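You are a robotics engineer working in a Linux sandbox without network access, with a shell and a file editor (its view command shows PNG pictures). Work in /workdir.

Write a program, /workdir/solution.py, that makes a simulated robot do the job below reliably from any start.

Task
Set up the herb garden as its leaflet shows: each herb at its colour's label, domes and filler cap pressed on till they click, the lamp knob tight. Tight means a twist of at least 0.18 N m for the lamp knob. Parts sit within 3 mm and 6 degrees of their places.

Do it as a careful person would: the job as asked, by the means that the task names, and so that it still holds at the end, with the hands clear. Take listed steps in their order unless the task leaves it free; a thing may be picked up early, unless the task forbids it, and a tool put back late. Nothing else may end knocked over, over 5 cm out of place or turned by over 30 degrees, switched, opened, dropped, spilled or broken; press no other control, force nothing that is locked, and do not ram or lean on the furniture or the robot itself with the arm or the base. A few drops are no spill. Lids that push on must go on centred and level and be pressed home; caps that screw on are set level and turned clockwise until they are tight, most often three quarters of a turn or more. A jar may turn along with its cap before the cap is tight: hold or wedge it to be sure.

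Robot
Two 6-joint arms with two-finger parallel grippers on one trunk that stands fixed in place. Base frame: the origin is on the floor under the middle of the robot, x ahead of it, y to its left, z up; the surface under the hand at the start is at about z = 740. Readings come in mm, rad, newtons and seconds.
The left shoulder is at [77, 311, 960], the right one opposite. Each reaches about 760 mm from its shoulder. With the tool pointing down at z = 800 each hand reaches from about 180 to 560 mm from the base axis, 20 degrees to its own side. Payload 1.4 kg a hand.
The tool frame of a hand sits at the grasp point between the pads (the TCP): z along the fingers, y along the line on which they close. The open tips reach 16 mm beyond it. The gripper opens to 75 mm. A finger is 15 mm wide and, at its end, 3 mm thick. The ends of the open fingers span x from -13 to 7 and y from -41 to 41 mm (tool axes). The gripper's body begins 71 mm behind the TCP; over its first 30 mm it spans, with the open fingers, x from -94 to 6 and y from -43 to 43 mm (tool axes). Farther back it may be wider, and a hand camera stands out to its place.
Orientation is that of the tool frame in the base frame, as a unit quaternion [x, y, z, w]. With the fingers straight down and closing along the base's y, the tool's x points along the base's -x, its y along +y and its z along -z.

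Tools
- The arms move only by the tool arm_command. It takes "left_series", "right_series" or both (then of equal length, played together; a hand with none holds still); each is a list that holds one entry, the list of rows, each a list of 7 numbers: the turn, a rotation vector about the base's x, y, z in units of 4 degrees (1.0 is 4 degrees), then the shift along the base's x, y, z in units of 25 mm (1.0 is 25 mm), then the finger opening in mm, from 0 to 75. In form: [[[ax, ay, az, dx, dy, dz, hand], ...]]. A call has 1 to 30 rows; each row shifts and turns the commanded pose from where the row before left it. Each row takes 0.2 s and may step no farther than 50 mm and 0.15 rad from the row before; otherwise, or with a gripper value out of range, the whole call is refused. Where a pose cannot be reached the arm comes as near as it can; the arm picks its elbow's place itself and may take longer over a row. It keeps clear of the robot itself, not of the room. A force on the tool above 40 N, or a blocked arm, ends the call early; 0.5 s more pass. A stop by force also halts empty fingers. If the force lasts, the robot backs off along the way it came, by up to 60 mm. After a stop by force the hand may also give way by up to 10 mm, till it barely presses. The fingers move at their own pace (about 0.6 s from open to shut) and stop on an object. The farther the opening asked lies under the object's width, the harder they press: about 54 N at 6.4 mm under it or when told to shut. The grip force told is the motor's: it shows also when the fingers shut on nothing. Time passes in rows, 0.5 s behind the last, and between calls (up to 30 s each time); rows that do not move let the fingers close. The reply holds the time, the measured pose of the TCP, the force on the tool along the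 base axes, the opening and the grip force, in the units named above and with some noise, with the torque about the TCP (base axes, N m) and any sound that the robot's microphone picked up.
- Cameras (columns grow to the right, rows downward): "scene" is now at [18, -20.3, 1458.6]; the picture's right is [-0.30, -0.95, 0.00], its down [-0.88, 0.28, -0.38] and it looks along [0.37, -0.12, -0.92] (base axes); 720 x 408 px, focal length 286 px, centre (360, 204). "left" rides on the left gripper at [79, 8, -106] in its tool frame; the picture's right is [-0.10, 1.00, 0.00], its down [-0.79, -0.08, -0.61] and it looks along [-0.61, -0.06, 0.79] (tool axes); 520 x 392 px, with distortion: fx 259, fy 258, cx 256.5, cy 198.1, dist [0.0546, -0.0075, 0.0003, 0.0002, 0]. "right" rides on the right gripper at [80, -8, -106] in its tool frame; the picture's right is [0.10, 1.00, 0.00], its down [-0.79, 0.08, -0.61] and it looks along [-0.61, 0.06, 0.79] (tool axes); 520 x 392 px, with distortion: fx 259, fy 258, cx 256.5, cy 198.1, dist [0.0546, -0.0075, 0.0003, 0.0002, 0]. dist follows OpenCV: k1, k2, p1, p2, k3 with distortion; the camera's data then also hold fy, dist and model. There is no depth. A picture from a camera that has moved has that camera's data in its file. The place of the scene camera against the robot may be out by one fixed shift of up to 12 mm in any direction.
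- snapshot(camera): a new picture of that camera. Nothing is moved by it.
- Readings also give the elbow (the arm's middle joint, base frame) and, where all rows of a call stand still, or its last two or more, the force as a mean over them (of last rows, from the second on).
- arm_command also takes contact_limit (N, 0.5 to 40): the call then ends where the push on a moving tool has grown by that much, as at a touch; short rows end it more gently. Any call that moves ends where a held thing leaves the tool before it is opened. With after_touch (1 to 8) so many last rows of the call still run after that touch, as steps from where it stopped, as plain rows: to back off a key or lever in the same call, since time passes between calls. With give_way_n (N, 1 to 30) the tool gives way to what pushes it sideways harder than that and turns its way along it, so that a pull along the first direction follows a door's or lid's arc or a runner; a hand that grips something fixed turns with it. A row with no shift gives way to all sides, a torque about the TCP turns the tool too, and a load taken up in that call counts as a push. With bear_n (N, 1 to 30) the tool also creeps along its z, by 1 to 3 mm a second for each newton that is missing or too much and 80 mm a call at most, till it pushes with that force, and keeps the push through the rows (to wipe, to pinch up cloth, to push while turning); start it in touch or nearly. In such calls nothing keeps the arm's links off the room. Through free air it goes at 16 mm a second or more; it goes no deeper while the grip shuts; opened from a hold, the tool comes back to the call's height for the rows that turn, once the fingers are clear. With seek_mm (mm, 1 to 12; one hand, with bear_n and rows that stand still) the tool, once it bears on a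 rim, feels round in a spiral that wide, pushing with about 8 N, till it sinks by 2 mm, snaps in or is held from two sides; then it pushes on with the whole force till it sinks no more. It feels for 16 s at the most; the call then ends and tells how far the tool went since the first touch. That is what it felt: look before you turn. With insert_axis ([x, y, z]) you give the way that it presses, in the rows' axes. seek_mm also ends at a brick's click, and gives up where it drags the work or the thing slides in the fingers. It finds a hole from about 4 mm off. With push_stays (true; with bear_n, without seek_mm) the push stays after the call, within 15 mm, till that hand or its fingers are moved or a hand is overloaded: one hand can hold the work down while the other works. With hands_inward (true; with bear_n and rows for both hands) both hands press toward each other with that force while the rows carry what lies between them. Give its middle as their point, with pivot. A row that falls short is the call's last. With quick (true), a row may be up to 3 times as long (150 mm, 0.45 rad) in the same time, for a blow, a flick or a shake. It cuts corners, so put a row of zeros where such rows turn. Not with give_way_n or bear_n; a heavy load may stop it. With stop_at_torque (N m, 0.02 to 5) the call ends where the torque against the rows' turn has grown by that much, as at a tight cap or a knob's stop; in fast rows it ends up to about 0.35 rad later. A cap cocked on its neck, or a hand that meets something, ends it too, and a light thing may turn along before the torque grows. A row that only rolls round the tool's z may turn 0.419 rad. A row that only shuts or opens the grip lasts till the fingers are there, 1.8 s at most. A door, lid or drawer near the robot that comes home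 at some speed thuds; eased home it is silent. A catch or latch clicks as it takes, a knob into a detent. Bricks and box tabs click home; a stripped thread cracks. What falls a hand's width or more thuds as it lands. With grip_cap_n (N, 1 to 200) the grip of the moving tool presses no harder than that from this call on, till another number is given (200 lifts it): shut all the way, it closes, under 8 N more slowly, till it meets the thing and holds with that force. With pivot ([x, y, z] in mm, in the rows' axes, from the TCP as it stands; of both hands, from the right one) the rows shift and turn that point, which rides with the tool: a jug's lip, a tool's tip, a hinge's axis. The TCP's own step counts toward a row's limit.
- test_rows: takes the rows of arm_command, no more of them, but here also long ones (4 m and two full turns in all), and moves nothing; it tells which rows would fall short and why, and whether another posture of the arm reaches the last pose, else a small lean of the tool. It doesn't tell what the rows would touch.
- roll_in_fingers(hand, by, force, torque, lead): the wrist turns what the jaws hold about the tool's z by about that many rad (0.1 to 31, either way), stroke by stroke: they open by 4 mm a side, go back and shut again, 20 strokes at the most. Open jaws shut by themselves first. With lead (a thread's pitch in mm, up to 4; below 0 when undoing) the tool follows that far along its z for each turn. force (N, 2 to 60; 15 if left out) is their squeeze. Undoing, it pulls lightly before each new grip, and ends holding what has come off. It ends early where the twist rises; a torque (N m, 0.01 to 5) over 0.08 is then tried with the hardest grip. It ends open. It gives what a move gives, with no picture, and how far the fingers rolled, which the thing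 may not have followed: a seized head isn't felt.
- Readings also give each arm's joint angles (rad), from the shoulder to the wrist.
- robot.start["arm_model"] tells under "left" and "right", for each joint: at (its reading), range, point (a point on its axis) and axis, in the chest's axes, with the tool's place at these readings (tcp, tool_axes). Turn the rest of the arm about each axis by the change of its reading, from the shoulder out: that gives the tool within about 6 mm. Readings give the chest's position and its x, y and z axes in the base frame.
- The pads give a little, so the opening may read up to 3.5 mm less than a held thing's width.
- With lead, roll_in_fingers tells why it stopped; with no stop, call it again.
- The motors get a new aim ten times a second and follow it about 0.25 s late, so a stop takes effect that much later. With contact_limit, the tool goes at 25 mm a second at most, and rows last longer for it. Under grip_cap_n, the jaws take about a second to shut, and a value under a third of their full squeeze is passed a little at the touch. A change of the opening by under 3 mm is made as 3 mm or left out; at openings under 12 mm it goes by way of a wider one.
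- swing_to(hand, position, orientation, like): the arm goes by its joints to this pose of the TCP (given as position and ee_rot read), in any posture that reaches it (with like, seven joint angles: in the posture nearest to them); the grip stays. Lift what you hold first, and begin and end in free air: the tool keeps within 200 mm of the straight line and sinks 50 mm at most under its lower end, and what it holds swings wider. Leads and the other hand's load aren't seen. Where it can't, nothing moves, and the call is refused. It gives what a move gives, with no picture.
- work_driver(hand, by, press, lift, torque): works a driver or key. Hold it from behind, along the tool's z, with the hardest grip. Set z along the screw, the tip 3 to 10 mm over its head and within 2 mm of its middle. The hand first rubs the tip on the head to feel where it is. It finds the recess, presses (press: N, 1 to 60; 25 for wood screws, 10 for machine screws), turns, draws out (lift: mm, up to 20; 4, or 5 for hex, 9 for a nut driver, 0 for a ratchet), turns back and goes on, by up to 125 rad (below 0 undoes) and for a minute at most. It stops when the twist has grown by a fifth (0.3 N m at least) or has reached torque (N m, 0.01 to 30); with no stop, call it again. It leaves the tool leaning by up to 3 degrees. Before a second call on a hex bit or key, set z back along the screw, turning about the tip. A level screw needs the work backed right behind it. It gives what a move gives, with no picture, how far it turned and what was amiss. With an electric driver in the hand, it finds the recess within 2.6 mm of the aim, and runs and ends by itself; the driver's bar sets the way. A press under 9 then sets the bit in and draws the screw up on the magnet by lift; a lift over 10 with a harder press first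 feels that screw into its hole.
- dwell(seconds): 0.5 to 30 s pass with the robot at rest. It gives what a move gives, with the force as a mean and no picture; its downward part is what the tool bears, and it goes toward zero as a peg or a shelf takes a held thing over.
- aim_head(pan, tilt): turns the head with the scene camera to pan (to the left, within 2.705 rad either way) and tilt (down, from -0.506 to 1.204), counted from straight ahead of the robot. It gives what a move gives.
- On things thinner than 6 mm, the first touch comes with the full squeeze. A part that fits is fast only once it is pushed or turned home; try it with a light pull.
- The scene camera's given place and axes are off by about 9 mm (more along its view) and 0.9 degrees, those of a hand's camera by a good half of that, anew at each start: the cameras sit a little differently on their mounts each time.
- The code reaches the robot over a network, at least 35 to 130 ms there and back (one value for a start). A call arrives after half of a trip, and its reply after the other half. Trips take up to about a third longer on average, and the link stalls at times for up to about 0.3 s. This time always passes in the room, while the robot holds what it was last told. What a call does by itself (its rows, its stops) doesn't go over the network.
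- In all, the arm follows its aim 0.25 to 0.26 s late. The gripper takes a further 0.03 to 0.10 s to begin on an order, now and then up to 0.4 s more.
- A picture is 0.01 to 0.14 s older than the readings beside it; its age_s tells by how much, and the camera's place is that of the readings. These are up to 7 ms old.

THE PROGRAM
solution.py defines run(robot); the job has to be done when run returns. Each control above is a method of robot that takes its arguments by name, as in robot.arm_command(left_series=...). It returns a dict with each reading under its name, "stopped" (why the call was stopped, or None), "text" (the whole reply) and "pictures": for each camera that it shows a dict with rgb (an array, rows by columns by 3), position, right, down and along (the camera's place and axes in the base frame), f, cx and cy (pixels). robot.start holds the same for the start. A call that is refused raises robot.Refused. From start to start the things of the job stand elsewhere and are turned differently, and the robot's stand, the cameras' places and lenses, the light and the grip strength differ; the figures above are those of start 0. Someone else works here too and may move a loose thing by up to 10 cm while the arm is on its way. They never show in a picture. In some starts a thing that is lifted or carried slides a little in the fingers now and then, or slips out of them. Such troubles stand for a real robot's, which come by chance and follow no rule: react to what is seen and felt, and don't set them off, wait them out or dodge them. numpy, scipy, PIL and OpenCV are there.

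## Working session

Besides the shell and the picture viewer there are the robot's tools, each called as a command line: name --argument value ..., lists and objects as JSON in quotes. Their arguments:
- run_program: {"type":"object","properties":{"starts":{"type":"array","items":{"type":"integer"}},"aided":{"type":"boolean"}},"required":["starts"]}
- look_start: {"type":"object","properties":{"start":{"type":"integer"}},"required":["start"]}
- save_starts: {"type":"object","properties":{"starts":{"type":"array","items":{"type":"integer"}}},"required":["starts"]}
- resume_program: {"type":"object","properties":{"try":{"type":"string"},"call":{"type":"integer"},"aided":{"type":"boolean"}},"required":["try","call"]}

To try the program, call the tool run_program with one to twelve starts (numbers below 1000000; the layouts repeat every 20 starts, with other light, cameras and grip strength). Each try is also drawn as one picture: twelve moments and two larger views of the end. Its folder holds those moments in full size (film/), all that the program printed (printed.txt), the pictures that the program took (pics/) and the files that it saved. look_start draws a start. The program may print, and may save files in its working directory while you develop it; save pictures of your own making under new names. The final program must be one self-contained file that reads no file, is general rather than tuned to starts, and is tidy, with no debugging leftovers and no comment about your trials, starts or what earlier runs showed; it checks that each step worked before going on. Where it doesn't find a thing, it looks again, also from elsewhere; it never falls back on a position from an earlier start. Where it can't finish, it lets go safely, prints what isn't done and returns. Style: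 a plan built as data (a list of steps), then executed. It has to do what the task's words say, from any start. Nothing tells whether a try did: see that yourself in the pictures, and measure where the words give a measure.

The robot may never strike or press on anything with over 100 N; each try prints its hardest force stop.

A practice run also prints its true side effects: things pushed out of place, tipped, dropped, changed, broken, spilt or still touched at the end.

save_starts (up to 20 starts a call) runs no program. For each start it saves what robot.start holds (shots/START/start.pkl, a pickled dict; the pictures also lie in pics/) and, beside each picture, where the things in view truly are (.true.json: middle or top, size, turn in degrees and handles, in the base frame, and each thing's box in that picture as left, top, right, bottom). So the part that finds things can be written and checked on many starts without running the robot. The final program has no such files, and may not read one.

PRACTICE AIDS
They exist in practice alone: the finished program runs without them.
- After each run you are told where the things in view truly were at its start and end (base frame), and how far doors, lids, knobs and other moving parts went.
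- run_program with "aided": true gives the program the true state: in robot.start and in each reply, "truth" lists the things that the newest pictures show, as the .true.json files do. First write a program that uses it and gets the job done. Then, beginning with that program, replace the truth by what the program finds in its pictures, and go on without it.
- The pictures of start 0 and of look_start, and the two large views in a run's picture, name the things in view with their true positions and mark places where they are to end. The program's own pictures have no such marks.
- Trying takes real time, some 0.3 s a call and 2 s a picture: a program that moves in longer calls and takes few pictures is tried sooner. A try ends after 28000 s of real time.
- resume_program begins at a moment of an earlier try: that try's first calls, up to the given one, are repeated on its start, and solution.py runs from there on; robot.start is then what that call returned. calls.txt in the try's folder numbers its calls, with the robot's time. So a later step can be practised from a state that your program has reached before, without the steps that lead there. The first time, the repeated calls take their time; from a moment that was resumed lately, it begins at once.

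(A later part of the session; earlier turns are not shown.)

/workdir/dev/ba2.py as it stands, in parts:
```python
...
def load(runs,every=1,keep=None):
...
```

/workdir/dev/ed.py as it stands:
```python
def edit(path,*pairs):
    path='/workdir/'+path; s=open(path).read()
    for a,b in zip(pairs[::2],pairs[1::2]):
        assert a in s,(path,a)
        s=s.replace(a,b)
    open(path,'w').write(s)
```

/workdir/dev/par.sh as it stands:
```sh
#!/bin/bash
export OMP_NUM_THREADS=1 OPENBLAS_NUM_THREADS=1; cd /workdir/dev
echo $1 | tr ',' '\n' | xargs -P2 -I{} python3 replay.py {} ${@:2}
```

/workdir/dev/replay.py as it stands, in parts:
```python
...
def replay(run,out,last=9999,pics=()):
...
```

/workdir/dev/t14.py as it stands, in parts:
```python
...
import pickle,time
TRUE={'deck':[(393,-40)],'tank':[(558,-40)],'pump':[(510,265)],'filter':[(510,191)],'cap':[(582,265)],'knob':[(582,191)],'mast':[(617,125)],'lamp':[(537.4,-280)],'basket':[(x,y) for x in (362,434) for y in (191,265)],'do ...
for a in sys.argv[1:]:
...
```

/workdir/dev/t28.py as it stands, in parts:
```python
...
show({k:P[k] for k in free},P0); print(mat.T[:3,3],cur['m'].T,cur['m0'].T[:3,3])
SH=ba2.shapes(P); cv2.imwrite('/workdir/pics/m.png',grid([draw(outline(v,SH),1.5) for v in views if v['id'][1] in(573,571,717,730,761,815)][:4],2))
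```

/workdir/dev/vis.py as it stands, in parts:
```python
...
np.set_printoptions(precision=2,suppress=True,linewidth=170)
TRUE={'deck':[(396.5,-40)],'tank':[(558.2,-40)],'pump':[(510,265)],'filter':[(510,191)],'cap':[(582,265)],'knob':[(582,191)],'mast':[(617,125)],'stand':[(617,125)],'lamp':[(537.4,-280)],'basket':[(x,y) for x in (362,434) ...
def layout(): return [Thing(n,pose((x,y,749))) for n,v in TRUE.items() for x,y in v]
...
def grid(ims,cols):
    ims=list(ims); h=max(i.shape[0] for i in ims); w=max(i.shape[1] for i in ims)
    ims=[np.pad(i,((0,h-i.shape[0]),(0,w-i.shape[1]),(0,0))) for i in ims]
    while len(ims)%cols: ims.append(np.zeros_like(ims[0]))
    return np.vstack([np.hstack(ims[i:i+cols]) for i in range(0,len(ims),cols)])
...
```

```bash
cd /workdir/dev; python3 - <<'E'
from ed import edit
edit('dev/vis.py',"'deck':[(396.5,-40)]","'deck':[(393,-40)]")
import pickle
raw,S,side,truth=pickle.load(open('/workdir/runs/024_start3/looks/s0014.pkl','rb'))
for e in truth:
    if 'knob' in e['name'] or 'cap' in e['name']: print(e)
E
grep -n "knob" ../runs/024_start3/log.txt | head -12 | cut -c1-220; time ./par.sh 5,15; cut -c1-200 /tmp/rp/5.txt | head -60
```

```text
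310:== STEP 20 call 755 knob onto its screw
311:758 997s take l tcp[583 190 802] fix[1.4 -2.3 2.5 -1.2 0.5 0.4] w40.6 | knob 0.87/77 d[0.1 -0.3 0]
312:762 1001s take l tcp[578 192 770] fix[-1.3 -2.2 -0.6 0 0.3 -0.4] w40.6 | knob 0.94/75 d[0.1 0 0]
313:764 1003s take l tcp[579 192 770] fix[0.7 0 0.8 0.1 -0.2 0.2] w25.1 | knob 0.96/57 d[0.1 -0.1 0]
314:767 1011s insert l tcp[479 -34 976] fix[2 5.8 -2.6 1 -0.6 0.2] w25.1 | lamp 0.91/276 d[0.6 0 -0.1] | knob 1.00/64 rel[85.2 3.9 205.8][0.8 -1.7 -0] E:lam[-0.4 -0.7 -0.2]
315:770 1013s insert l tcp[477 -37 954] fix[-0.7 -1.1 0.9 0.1 0 -0.2] w25.1 | lamp 0.85/345 d[0.3 0 0.1] | knob 0.92/64 rel[82.4 -0.1 184.2][0.3 -1.1 -0] E:lam[-0.2 -0.6 -0]
316:773 1016s insert l tcp[476 -37 951] fix[-0.4 0.2 -1.7 0 0.2 -0] w25.1 | lamp 0.83/349 d[-0.2 0.3 -0.1] | knob 0.99/64 rel[81.9 0.6 180.7][0.3 -1.1 -0] E:lam[-0.3 -0.4 0]
317:776 1018s insert l tcp[477 -38 957] fix[-0.4 -1 0.7 0 0 -0.1] w25.1 | lamp 0.85/335 d[0 -0.1 0.1] | knob 1.00/63 rel[83.3 -0.5 186.9][-0.1 -1.5 0] E:lam[-0.3 -0.5 0.3]
318:778 1020s insert l tcp[477 -38 946] fix[-0.7 0.7 -0.1 0.1 0 -0] w25.1 | lamp 0.81/354 d[-0.4 0 -0.1] | knob 1.00/64 rel[83.4 -0.5 175.5][0.1 -1.4 -0] E:lam[-0.7 -0.5 0.3]
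319:780 1021s insert l tcp[477 -37 944] fix[-0.4 0.5 0.8 -0.2 -0.1 -0.2] w25.1 | lamp 0.80/353 d[-0.2 0.1 -0.1] | knob 0.96/63 rel[83.4 0 173.4][-0.1 -1.5 0] E:lam[-0.9 0.4 0.3]
320:784 1025s seated l tcp[479 -39 962] fix[0.7 -0.5 0.7 0 0 0.1] w36.0 | lamp 0.86/296 d[0.1 -0.5 0.2] | knob 0.82/82 rel[83.2 0 173.6][0.6 0.6 0] E:lam[-0.8 0 0.6]
321:P  placed knob 0.82 82 [-0.1 -0.5 -0.3] 1.9
  mat [45, 46, 57, 57]
_start5 level 748.9 [0.4 3.8 1.2] [array([491.7, -39.9, 749. ])] ('dill', 'basil', 'chive', 'thyme')
26 take<make r tcp[389 -46 811] fix[-2.4 -1.7 -2.2 -0.4 0.5 -0.1] 0.81 0.3s | deck 0.99/748 d[0 0.7 -0.2] E:dec[0 0.5 4]
30 take r tcp[390 -44 779] fix[0.4 -1.4 -0.1 0 -0.1 -0] 0.86 0.2s | deck 0.98/980 d[-0.1 -0.2 0] E:dec[-0.1 0.2 4]
33 take r tcp[391 -43 780] fix[0.2 0.5 0.3 0 -0.1 0] 0.86 0.2s | deck 0.98/982 d[0 -0.2 0] E:dec[-0.1 0 4]
35 take<make r tcp[391 -43 780] fix[0 0 0 0 0 0.1] 0.86 0.1s | deck 0.98/976 d[0 0.1 0] E:dec[-0.1 0.1 3]
40 take<draw l tcp[496 -27 824] fix[6.9 8.2 -7.7 0.6 -0.8 -0] 0.64 0.9s | tank 0.50/898 d[1.6 -0.4 -0.8]
45 take l tcp[499 -35 802] fix[3.8 1.5 5 -0.8 2.1 0.2] 0.83 0.3s | tank 0.79/992 d[-2.4 -0.9 0.8]
48 take l tcp[501 -37 813] fix[0.8 0.5 0.8 -0.1 0.1 0.1] 0.80 0.1s | tank 0.71/973 d[0.5 0.9 0.1]
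50 take l tcp[497 -34 804] fix[0.9 0.8 -0.2 0.1 0 0] 0.81 0.1s | tank 0.77/965 d[-0.1 -0.1 0]
52 take<draw l tcp[495 -33 804] fix[-0.6 -0.1 1 0 0 0.1] 0.84 0.1s | tank 0.81/892 d[1 0.6 -0.6]
55 draw_tank l tcp[440 -31 803] fix[3.7 -0.2 -1.6 -0.1 -0.3 0.3] 0.92 0.1s | tank 0.27/878 SLID[-0.6 -1.7 2.9 2.3 -0.2 0.3]
57 draw_tank l tcp[379 -32 803] fix[2.9 0.7 -1.3 0.1 0.1 0.2] 0.88 0.1s | tank 0.63/856
59 draw_tank l tcp[343 -32 803] fix[1.6 0.3 -0.6 0.2 0 0] 0.82 0.1s | tank 0.69/856
61 draw_tank l tcp[340 -32 804] fix[0.1 0 0 0.1 0 -0] 0.73 0.1s | tank 0.66/856
63 draw_tank l tcp[340 -32 803] fix[0.4 0.4 0.1 0.1 0 0.1] 0.75 0.1s | tank 0.67/856
65 draw_tank l tcp[340 -32 804] fix[-0.6 -0.2 0.3 0 0 -0.1] 0.74 0.1s | tank 0.68/856
67 draw_tank l tcp[339 -32 804] fix[0.1 0.1 0.1 0 0 0] 0.69 0.1s | tank 0.68/856
69 draw_tank l tcp[339 -33 804] fix[-0.2 0.2 -0.1 0.1 0.1 0] 0.71 0.1s | tank 0.65/856
73 draw_tank l tcp[338 -33 831] fix[-1.2 -0.4 0.7 -0.4 0.3 -0.2] 0.74 0.3s | tank 0.73/819 d[0.5 1.6 -0.1]
77 put_down< r tcp[578 -43 842] fix[-0.7 -0.5 -1.2 0 0.1 0] 0.90 0.1s | deck 0.86/1024 E:dec[0.2 -0.3 3.7]
79 put_down< r tcp[579 -42 783] fix[1 -0.4 0.5 -0.1 0 0.4] 0.76 0.2s | deck 0.42/712 SLID[-0.1 -0.3 0 0.7 -0.2 -0.3] E:dec[1.1 -0.4 3.5]
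81 put_down< r tcp[579 -45 781] fix[0 0.4 0.2 0.1 0.1 0.1] 0.68 0.1s | deck 0.95/620 E:dec[0.7 -0.7 3.5]
85 put_down< r tcp[586 -41 805] fix[-0.4 0.3 -0.3 -0.1 0.1 0] 0.82 0.1s | deck 0.99/629 d[1 0.1 -0.1] E:dec[0.4 -0.6 4]
88 take l tcp[497 179 823] fix[2 0.9 1.8 0.1 0 -0.1] 0.90 0.1s | filter 0.95/68 d[0 -0.2 0.1] E:fil[0 -0.3 0]
92 take l tcp[502 187 787] fix[0.6 0.6 0.7 0.1 0 -0.1] 0.84 0.1s | filter 0.89/97 d[0 0.1 0.4] E:fil[0 -0.2 0]
94 take l tcp[504 187 786] fix[-1.1 -0.7 -0.3 0 0.2 -0.1] 0.85 0.1s | filter 0.91/98 d[-0.1 0 0.1] E:fil[-0.1 -0.2 0]
96 take l tcp[504 187 786] fix[0.1 0.4 0 0 0 -0] 0.84 0.1s | filter 0.69/65 d[0.5 -0.4 0] E:fil[0.3 0.4 0]
99 insert l tcp[404 -55 820] fix[4.9 4.5 0.2 1 0.1 -0.1] 0.78 0.5s | tank 0.81/1280 d[-0.3 1.1 -0.1] | filter 0.75/63 E:fil[0 -0.1 0.2]
102 insert l tcp[395 -63 805] fix[-2.1 1.6 -1 -0.1 -0.3 -0.2] 0.85 0.5s | tank 0.85/1242 d[0.3 0 -0.1] | filter 0.80/63 E:fil[0.3 -1 -0.3]
105 insert l tcp[405 -67 800] fix[-2.6 4.4 -1.5 0 -0.1 0.2] 0.60 0.9s | tank 0.49/1253 d[-1 -2 0.3] | filter 0.54/62 E:fil[0.6 -1.4 -1.2]
108 insert l tcp[407 -68 797] fix[-0.6 0.9 0 -0.2 -0.1 -0.1] 0.53 0.9s | tank 0.48/1246 d[-0.3 -1.6 0.4] | filter 0.41/62 E:fil[1.2 0.2 -0.4]
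110 put_down< l tcp[475 65 858] fix[-1 2.8 -0.9 0.2 0 -0.3] 0.84 0.2s | filter 0.58/63 E:fil[1.4 -0.6 0.4]
113 put_down< l tcp[500 139 882] fix[1.3 -0.8 2.2 -0.2 -0.4 -0.1] 0.84 0.1s | filter 0.54/63 E:fil[2.1 -0.6 1.4]
  moved tank 0.09 [0.6, np.float64(0.83)] [ 1.4 -2.   0. ]
116 put_down< l tcp[497 150 802] fix[0.7 -0.9 0 -0.1 0.1 -0.1] 0.91 0.2s | filter 0.62/63 E:fil[1.1 -0.1 -0.7]
118 put_down< l tcp[493 152 793] fix[0.1 0.1 0.4 0 0 -0] 0.90 0.1s | filter 0.62/63 E:fil[1 -0.5 -1.1]
  moved filter 0.48 [np.float64(0.78), np.float64(0.98), np.float64(0.98)] [-2.   0.6  0. ]
122 put_down< l tcp[494 150 815] fix[0.5 0.8 -1.3 0.1 0 0.1] 0.88 0.6s | filter 0.98/83 d[-2 0.6 -0.3] E:fil[-0.5 -0.3 0]
126 take l tcp[500 156 827] fix[-1.9 -3.4 1.8 -0.9 0.2 -0] 0.87 0.3s | filter 0.88/104 d[0.3 0 0] E:fil[-0.2 -0.3 0]
131 take l tcp[495 153 789] fix[-1.3 -1.2 -0.2 -0.1 0.1 0] 0.75 0.6s | filter 0.47/127 d[0 0.6 0.1] E:fil[-0.2 0.3 0]
134 take l tcp[496 154 794] fix[0.2 -0.1 -0.2 0 -0.1 -0.1] 0.77 0.6s | filter 0.46/123 d[-0.1 -0.7 -0.1] E:fil[-0.4 -0.4 0]
137 take l tcp[494 154 796] fix[0 0.1 0.5 0 0 -0.1] 0.78 0.5s | filter 0.51/122 d[0.2 0.5 0.3] E:fil[-0.2 0.1 0]
142 take l tcp[498 157 831] fix[-0.3 -0.6 -0.3 -0.1 0.1 -0] 0.86 0.2s | filter 0.91/100 d[-0.1 -0.5 -0.1] E:fil[-0.3 -0.4 0]
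147 take l tcp[491 158 792] fix[-0.3 0.5 0.4 -0.1 0 0] 0.74 0.5s | filter 0.44/122 d[-0.2 0.3 0.3] E:fil[-0.5 -0.1 0]
150 take l tcp[488 159 786] fix[0.5 -0.4 0.6 0 -0.2 0] 0.73 0.5s | filter 0.41/126 d[0.3 0.2 0.2] E:fil[-0.2 0.1 0]
153 take l tcp[488 159 783] fix[-0.1 -0.1 -0.4 0 0.1 0] 0.73 0.5s | filter 0.40/127 d[-0.3 -0.1 -0.1] E:fil[-0.5 -0.1 0]
155 take l tcp[488 159 783] fix[-0.6 0.1 -0.5 0.1 0.1 -0.1] 0.73 0.5s | filter 0.21/104 d[-2 -0.2 0.2] E:fil[1.6 -0.2 0]
158 insert l tcp[422 -55 817] fix[0.4 0.7 -0.5 0.2 0 0.1] 0.80 0.5s | tank 0.69/1142 d[1.2 0.6 0.4] | filter 0.46/91 E:fil[0.5 -1.4 0.2]
160 put_down< l tcp[377 -156 847] fix[1.3 1.7 -2.7 0.3 0.1 0.1] 0.80 0.1s | filter 0.20/51 SLID[-1.6 0.4 -7.4 0.2 3 0] E:fil[1.1 -1 8.1]
162 put_down< l tcp[484 68 864] fix[-0.7 -0.4 0.3 -0.1 0.1 -0.1] 0.91 0.2s | filter 0.25/87 E:fil[2.5 -1 7.7]
164 put_down< l tcp[489 78 789] fix[0.4 -0.3 1 -0.1 -0.1 -0.1] 0.89 0.2s | filter 0.30/71 E:fil[1.7 -1.3 7.7]
166 put_down< l tcp[495 73 792] fix[-0.6 0.5 -0.6 0.1 0.2 0.1] 0.88 0.2s | filter 0.27/84 E:fil[1.8 -0.6 8]
  moved filter 0.26 [0.6, np.float64(0.85)] [-7.2  0.7  0. ]
170 put_down< l tcp[493 72 810] fix[0.2 0.3 -0.9 0 0 -0] 0.91 0.6s | filter 0.83/94 d[-7.2 0.7 -0.1] E:fil[-0.2 -0.3 0]Traceback (most recent call last):
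  File "<stdin>", line 4, in <module>
FileNotFoundError: [Errno 2] No such file or directory: '/workdir/runs/024_start3/looks/s0014.pkl'

real	0m48.391s
user	1m17.110s
sys	0m1.108s
```

```bash
cd /workdir/dev; cat > rv.sh <<'E'
#!/bin/bash
# rv.sh start n1 n2 ... : replay up to the last n and draw
export OMP_NUM_THREADS=1; cd /workdir/dev; s=$1; shift; python3 replay.py $s ${@: -1} $@
python3 - $@ <<'P'
import sys,cv2; from vis import grid
ims=[]
for n in sys.argv[1:]:
    im=cv2.imread('/workdir/pics/r%s.jpg'%n); cv2.putText(im,n,(5,25),0,0.9,(0,255,255),2); ims.append(im)
cv2.imwrite('/workdir/pics/m.png',grid(ims,2))
P
E
chmod +x rv.sh; cut -c1-170 /tmp/rp/15.txt | awk 'NR<40 || NR%3==0' | head -85; ./rv.sh 5 40 105 131 160
```

```text
  mat [41, 41, 42, 42]
start15 level 747.2 [-0.4  3.7  1.2] [array([491.7, -39.9, 749. ])] ('dill', 'basil', 'chive', 'thyme')
26 take<make r tcp[391 -41 805] fix[1.3 -1 -2.2 -0.4 0.2 0] 0.81 0.2s | deck 0.98/762 d[-0.1 0.4 -0.1] E:dec[-0.1 0 4]
30 take r tcp[390 -39 777] fix[-0.2 -0.6 -0.2 -0.1 -0.1 0] 0.82 0.2s | deck 0.97/991 d[-0.2 -0.3 0.1] E:dec[-0.2 -0.4 4]
32 take<make r tcp[390 -39 777] fix[0.4 -0.6 -0.1 0 0 -0] 0.83 0.2s | deck 0.97/967 d[-0.1 -0.1 0.2] E:dec[-0.3 -0.5 3]
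37 take<draw l tcp[494 -30 835] fix[-2.5 3 -4.3 1.8 -1 0] 0.82 0.2s | tank 0.76/876 d[0.7 0.2 -0.1]
42 take l tcp[492 -33 795] fix[-2 0 -1.2 0.2 -0.2 -0.1] 0.84 0.1s | tank 0.77/904 d[0 0.4 0.1]
44 take l tcp[493 -34 799] fix[-0.2 0.7 0 0 0.1 0.1] 0.85 0.1s | tank 0.77/901 d[-0.2 0 0]
46 take l tcp[495 -34 802] fix[0.2 0.1 -0.2 -0.1 0 0] 0.82 0.1s | tank 0.75/913 d[-0.3 -0.1 -0]
48 take<draw l tcp[495 -34 801] fix[-0.7 0.1 0.3 0.1 0 0] 0.84 0.1s | tank 0.79/862 d[0.2 0.2 0]
51 draw_tank l tcp[436 -32 801] fix[2.8 -0.3 -0.5 0 -0.3 0.4] 0.92 0.1s | tank 0.52/845
53 draw_tank l tcp[372 -33 801] fix[0.5 1 0.2 0 -0.3 0.3] 0.92 0.1s | tank 0.70/829
55 draw_tank l tcp[340 -34 801] fix[0 0.6 -0.3 0.2 0 0.1] 0.84 0.1s | tank 0.80/834
57 draw_tank l tcp[338 -35 801] fix[-0.3 0.1 0.1 0.1 0 -0.1] 0.83 0.1s | tank 0.80/832
59 draw_tank l tcp[336 -34 802] fix[-1.6 0.7 0.4 0.1 0 0.2] 0.75 0.1s | tank 0.78/832
61 draw_tank l tcp[336 -34 802] fix[-0.6 0.3 0.1 0.1 0 0.1] 0.75 0.1s | tank 0.79/832
63 draw_tank l tcp[335 -33 802] fix[-0.3 0.1 0.3 0 -0.1 0] 0.73 0.1s | tank 0.79/831
65 draw_tank l tcp[335 -33 802] fix[-0.3 0.1 0.2 0.1 -0.1 0] 0.71 0.1s | tank 0.79/831
69 draw_tank l tcp[335 -34 828] fix[-2.6 -0.2 -1.7 -0.2 0.1 -0.3] 0.77 0.3s | tank 0.70/819 d[-0.2 0.6 -0.1]
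73 put_down< r tcp[577 -32 837] fix[0.2 0 -1.7 -0.1 0.2 0] 0.81 0.1s | deck 0.83/1015 E:dec[0.3 -0.1 2.8]
75 put_down< r tcp[576 -42 780] fix[-0.9 0.2 1.7 -0.1 -0.2 -0.2] 0.73 0.3s | deck 0.86/661 E:dec[-1.2 -0.4 3.6]
77 put_down< r tcp[578 -41 782] fix[-1 0.7 -0.1 -0.1 0 0] 0.83 0.1s | deck 0.88/690 E:dec[-1.4 0 3.5]
81 put_down< r tcp[583 -40 802] fix[1.5 -0.6 -0.5 0.2 0.3 -0.1] 0.74 0.3s | deck 0.98/717 d[0 -0.2 0.5] E:dec[-0.1 0.8 4]
84 take l tcp[512 190 818] fix[0.9 1.4 1 -0.1 0.1 -0.1] 0.91 0.1s | filter 0.98/80 d[0.2 -0.3 0.6] E:fil[0 -0.3 0]
89 take l tcp[510 190 781] fix[0.7 0.5 0.2 0 0 -0.1] 0.86 0.1s | filter 0.87/96 d[-0.1 0 -0.2] E:fil[-0.1 -0.3 0]
92 take l tcp[509 191 780] fix[-0.2 0.1 0.2 0 0 0] 0.86 0.1s | filter 0.90/96 d[0 0.1 0.1] E:fil[-0.1 -0.3 0]
94 take l tcp[509 191 780] fix[0 0.1 0.1 0 0 0] 0.85 0.6s | filter 0.74/63 d[-0.4 -0.6 0.2] E:fil[-0.5 0.1 0]
97 insert l tcp[402 -61 813] fix[2.2 4.4 -3 1 0.2 0] 0.86 1.2s | tank 0.81/1215 d[2.1 -1.2 -0.1] | filter 0.64/64 E:fil[-0.5 -0.1 -0.4]
100 insert l tcp[399 -63 801] fix[0.1 0.9 -0.2 0 0.1 -0.1] 0.85 0.2s | tank 0.85/1241 d[0.4 0.5 -0] | filter 0.64/64 E:fil[-0.6 0.7 -0.1]
102 insert l tcp[400 -63 793] fix[0.6 0.2 0 0 0 -0.1] 0.86 0.1s | tank 0.86/1158 d[0.3 0.3 -0] | filter 0.76/51 E:fil[-0.4 0.2 -0.3]
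104 insert l tcp[400 -63 790] fix[-0.6 0.1 0.1 0 0 -0] 0.86 0.2s | tank 0.88/1206 d[0 0.1 -0] | filter 0.72/49 E:fil[-0.1 1.1 0.4]
106 insert l tcp[400 -63 790] fix[0.5 0.2 0.4 -0.1 -0.1 0] 0.86 0.2s | tank 0.86/1207 d[-0.1 0 -0] | filter 0.69/49 E:fil[-0.2 1.1 -0.2]
108 insert l tcp[400 -62 788] fix[0.5 -0.6 1.2 -0.2 0 -0] 0.87 0.2s | tank 0.85/1208 d[0.1 0.1 0] | filter 0.72/47 E:fil[0 1.3 -0]
110 insert l tcp[400 -62 787] fix[-0.2 0.4 0 0 0 -0] 0.86 0.1s | tank 0.85/1212 d[0 0.1 -0] | filter 0.74/46 E:fil[0 1.4 -0.2]
114 seated l tcp[396 -59 804] fix[-0.1 0.9 -1.4 0.2 0 0] 0.87 0.2s | tank 0.86/1264 d[-0.1 -0.2 0] | filter 0.90/64 MISS[0 -0.2 0 0.7 0 0.4] E:fil[0 0.5 -0]
116 take l tcp[513 267 831] fix[0.6 -1 1.5 -0.5 -0.2 -0] 0.87 0.1s | pump 0.91/133 d[-0.3 -0.2 0] E:pum[0.1 -0.1 0]
119 take l tcp[511 266 781] fix[0.5 -1 0 -0.4 -0.1 -0.1] 0.84 0.1s | pump 0.86/173 d[-0.1 0.1 0.1] E:pum[0 0 0]
121 take l tcp[509 266 777] fix[0.3 0.3 0 0 -0.1 0] 0.79 0.1s | pump 0.77/143 d[-0.1 0.1 0.2] E:pum[-0.1 0 0]
124 insert l tcp[397 -18 814] fix[0.1 2.9 -2 0.6 0.2 0] 0.88 0.2s | tank 0.87/1196 d[-0.3 -1 0.2] | pump 0.72/140 E:pum[-0.5 -0.2 1.2]
132 insert l tcp[399 -17 796] fix[0.2 -0.6 0.3 -0.1 -0.1 -0.1] 0.87 0.2s | tank 0.84/1068 d[-0.1 -0.1 0] | pump 0.67/140 E:pum[0.1 -0.7 0.8]
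141 insert l tcp[400 -17 794] fix[-0.2 0.2 -0.3 0.1 0.1 -0] 0.83 0.2s | tank 0.82/1105 d[0 -0.1 0] | pump 0.48/141 SLID[-0.8 0.1 -0.9 0 -2.2 0.2] E:pum[-0.4 0.1 2.2]
150 insert l tcp[398 -16 794] fix[0.4 0.4 0.1 0 0 0] 0.84 0.2s | tank 0.83/1082 d[0.1 0 -0] | pump 0.38/141 E:pum[0.1 -0.1 1.4]
157 insert l tcp[398 -16 788] fix[0.2 0.7 -0.6 0 0.1 0.2] 0.84 0.2s | tank 0.84/1097 d[0 0 -0] | pump 0.38/118 SLID[0.7 0 0.7 0.1 1.6 0.2] E:pum[0.2 0.3 1.2]
  moved tank 0.0 [0.6, np.float64(0.94)] [-1.3 -0.2  0. ]
171 take r tcp[580 -41 781] fix[0.2 0.3 0.3 0 -0.1 -0.1] 0.72 0.1s | deck 0.96/726 d[-0.1 0.1 -0] E:dec[-0.1 0.8 4]
179 insert r tcp[400 -51 842] fix[-0.3 -0.4 -0.3 0 0.1 -0] 0.89 0.2s | tank 0.93/256 d[0 0.2 0.1] | deck 0.90/1008 E:dec[-0.1 0 3.3]
187 insert r tcp[404 -48 836] fix[0 -0.3 0 0 0.1 -0] 0.87 0.1s | tank 0.89/273 d[0.1 0.2 0.1] | deck 0.88/1009 E:dec[0.2 0.1 3.9]
195 insert r tcp[402 -46 840] fix[-0.4 0.7 -0.1 0 0 0.2] 0.90 0.2s | tank 0.94/255 d[0.1 0 0] | deck 0.88/1008 E:dec[0.5 0.6 3.5]
201 insert r tcp[406 -39 834] fix[0.5 -0.4 0.1 0 -0.1 -0.1] 0.86 0.2s | tank 0.70/256 d[0 0.1 -0.1] | deck 0.82/1010 E:dec[0.5 0.4 3.6]
  moved tank 0.07 [0.6, np.float64(0.72)] [-3.2  0.5  0. ]
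218 take r tcp[407 -37 833] fix[0 -0.2 -0.2 -0.1 -0.1 0] 0.73 0.7s | deck 0.33/942 d[1.3 -0.2 -1.2] E:dec[-1.6 1.2 1.1]
225 insert r tcp[403 -43 850] fix[-0.4 0.4 0.5 0 0 0] 0.88 0.2s | tank 0.92/206 d[0 -0.7 0.4] | deck 0.38/924 SLID[-1.9 0 -1.4 0.7 -3.9 0.1] E:dec[0.2 0 3.2]
232 insert r tcp[403 -46 845] fix[-0.7 0.4 -0.6 -0.1 0.1 0.2] 0.88 0.2s | tank 0.93/223 d[0.1 -0.2 0] | deck 0.87/956 E:dec[-0.2 0.2 3.8]
  moved tank 0.35 [np.float64(0.65), np.float64(0.85)] [ 0.2 -4.3  0. ]
246 take r tcp[405 -45 864] fix[0.6 -0.4 0.2 -0.1 0 -0.2] 0.86 0.6s | deck 0.85/776 d[0 -3.5 -0] E:dec[0.3 0.2 3.6]
255 insert r tcp[403 -44 856] fix[-0.1 0.5 0 0 -0.1 0] 0.86 0.1s | tank 0.88/178 d[-0.1 0.4 -0.1] | deck 0.84/950 E:dec[0.5 0.3 4.1]
263 insert r tcp[402 -39 843] fix[0 -0.3 -0.2 -0.1 0 -0.1] 0.88 0.1s | tank 0.97/239 d[-0.1 0.2 -0.1] | deck 0.85/981 E:dec[0.1 0.3 3]
271 seated r tcp[404 -37 857] fix[0.2 0.3 0.3 0 0 -0.1] 0.87 0.2s | tank 0.99/167 d[-0.3 -0.6 -0.2] | deck 0.88/811 MISS[-0.5 0 -0.1 -0.1 -0.1 -0.3] E:dec[0.1 0.8 3.9]
279 take l tcp[582 264 776] fix[-0.3 0.4 -0.3 0.1 0 -0.1] 0.87 0.1s | cap 0.96/52 d[0 -0.4 0] E:cap[0 0.3 0.3]
288 insert l tcp[354 -37 842] fix[0 -0.5 0.4 -0.1 -0.1 -0.1] 0.89 0.2s | tank 0.88/971 d[0 0 0] | cap 0.84/52 E:cap[0 0 0.3]
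295 insert l tcp[356 -37 832] fix[-0.5 0.1 -0.3 0.1 0 -0.1] 0.87 0.2s | tank 0.88/992 d[0.1 0 0] | cap 0.85/40 E:cap[0.4 -0.2 -0.2]
310 take l tcp[372 189 840] fix[0.1 -0.3 2.9 -0.4 -0.5 -0.1] 0.87 0.2s | basket 0.95/202 d[0 0.1 0] E:bas[0.1 -0.1 -0.2]
318 insert l tcp[435 -86 885] fix[0.5 0.3 -2.1 0.3 -0.1 -0] 0.93 0.1s | tank 0.94/364 d[-0.1 0.2 -0] | basket 0.73/169 E:bas[1.3 0.2 -0.2]
325 insert l tcp[433 -87 858] fix[-0.7 -0.5 0.4 -0.1 0 -0.1] 0.87 0.1s | tank 0.90/456 d[0.1 0.4 0] | basket 0.69/146 E:bas[0.7 -0.7 -0.1]
333 take l tcp[433 195 837] fix[0.6 -1.1 2.7 -0.5 -0.4 0.2] 0.88 0.1s | basket 0.92/197 d[0.1 -0.2 0] E:bas[0.2 -0.3 -0.2]
342 insert l tcp[432 14 884] fix[-0.2 0.1 0.2 -0.2 -0.1 0.1] 0.86 0.2s | tank 0.87/546 d[-0.5 0.7 0.1] | basket 0.81/184 E:bas[0.3 -0.4 0.2]
349 insert l tcp[433 16 828] fix[0.9 0.1 0.3 0 -0.1 -0] 0.87 0.2s | tank 0.87/559 d[0.1 0 0] | basket 0.87/148 E:bas[0.8 0.2 -0.8]
357 seated l tcp[434 17 842] fix[-0.2 0.7 -1 0.1 0.1 0.1] 0.88 0.2s | tank 0.89/557 d[-0.1 -0.5 0] | basket 0.94/169 MISS[0 0.1 -0.5 -0.3 0.5 0] E:bas[0.9 0.1 -0.7]
365 take l tcp[363 267 805] fix[-0.4 -0.5 -0.2 0 0 -0] 0.82 0.1s | basket 0.91/186 d[-0.1 0.1 0] E:bas[-0.2 -0.1 -0.2]
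373 insert l tcp[374 -88 871] fix[-0.7 -0.2 -0.1 0 0 -0.1] 0.82 0.2s | tank 0.82/780 d[0.2 0.1 -0] | basket 0.74/173 E:bas[1.1 -0.4 -0.1]
381 seated l tcp[373 -87 839] fix[0.8 0.6 0 0 -0.1 0.1] 0.84 0.2s | tank 0.85/871 d[-0.1 0.1 -0] | basket 0.84/158 MISS[-0.1 0 -0.5 0.4 -0.1 0] E:bas[0.4 0 -0.7]
389 take l tcp[434 268 804] fix[-0.2 0 0 0 0 -0.1] 0.80 0.0s | basket 0.79/218 d[0 0 0] E:bas[-0.2 -0.3 -0.2]
396 insert l tcp[373 8 885] fix[-0.3 0 -0.3 0.1 0.1 0] 0.88 0.3s | tank 0.93/947 d[0.4 -0.5 -0.1] | basket 0.88/178 E:bas[0.9 0.5 -0.1]
404 insert l tcp[371 15 861] fix[0.2 0.2 0.2 0.1 -0.1 0.1] 0.89 0.2s | tank 0.91/897 d[0 -0.1 -0] | basket 0.88/158 E:bas[0.5 0.4 0.3]
413 take r tcp[409 112 838] fix[-0.3 -1.1 -0.4 -0.4 0.2 0.1] 0.83 0.1s | dill 0.88/82 d[0.1 0 0] E:dil[-0.1 -0.3 -0]
421 insert r tcp[435 -86 904] fix[-0.4 0.8 0.7 0 -0.1 0.2] 0.85 0.2s | tank 0.85/771 d[-0.7 0.6 -0] | dill 0.74/118 E:dil[0.9 -0.4 -1.1]
428 insert r tcp[433 -92 879] fix[0.5 -0.4 0.3 0 0 -0.1] 0.83 0.2s | tank 0.84/882 d[0 0.1 -0.1] | dill 0.80/118 E:dil[0.5 0.8 -0.9]
434 insert r tcp[433 -91 837] fix[0.2 -0.4 0.1 0 0 0] 0.80 0.2s | tank 0.77/859 d[0.1 -0.1 0] | dill 0.86/75 E:dil[0.6 0.2 -1]
446 take l tcp[547 111 837] fix[-0.3 -0.4 0 0 0 -0.1] 0.83 0.1s | dill 0.00/0 d[0 0 0] E:dil[0 -0.6 -0.8]
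453 take l tcp[533 118 809] fix[0.4 0 0.6 -0.1 -0.1 -0.1] 0.85 0.1s | dill 0.00/0 d[0 0 0] E:dil[0 -0.6 -0.8]
462 insert l tcp[439 -94 893] fix[-0.2 -0.6 0.3 -0.1 0 0] 0.82 0.2s | tank 0.74/438 d[0.2 -0.1 -0] | dill 0.00/0
469 put_down< l tcp[412 130 823] fix[0.1 1.3 0.4 0.1 0.1 0] 0.76 0.2s | dill 0.00/0
479 take r tcp[436 98 837] fix[-0.5 -0.7 -0.2 -0.1 0.3 -0] 0.80 0.2s | dill 0.00/0 d[0 0 0]
```

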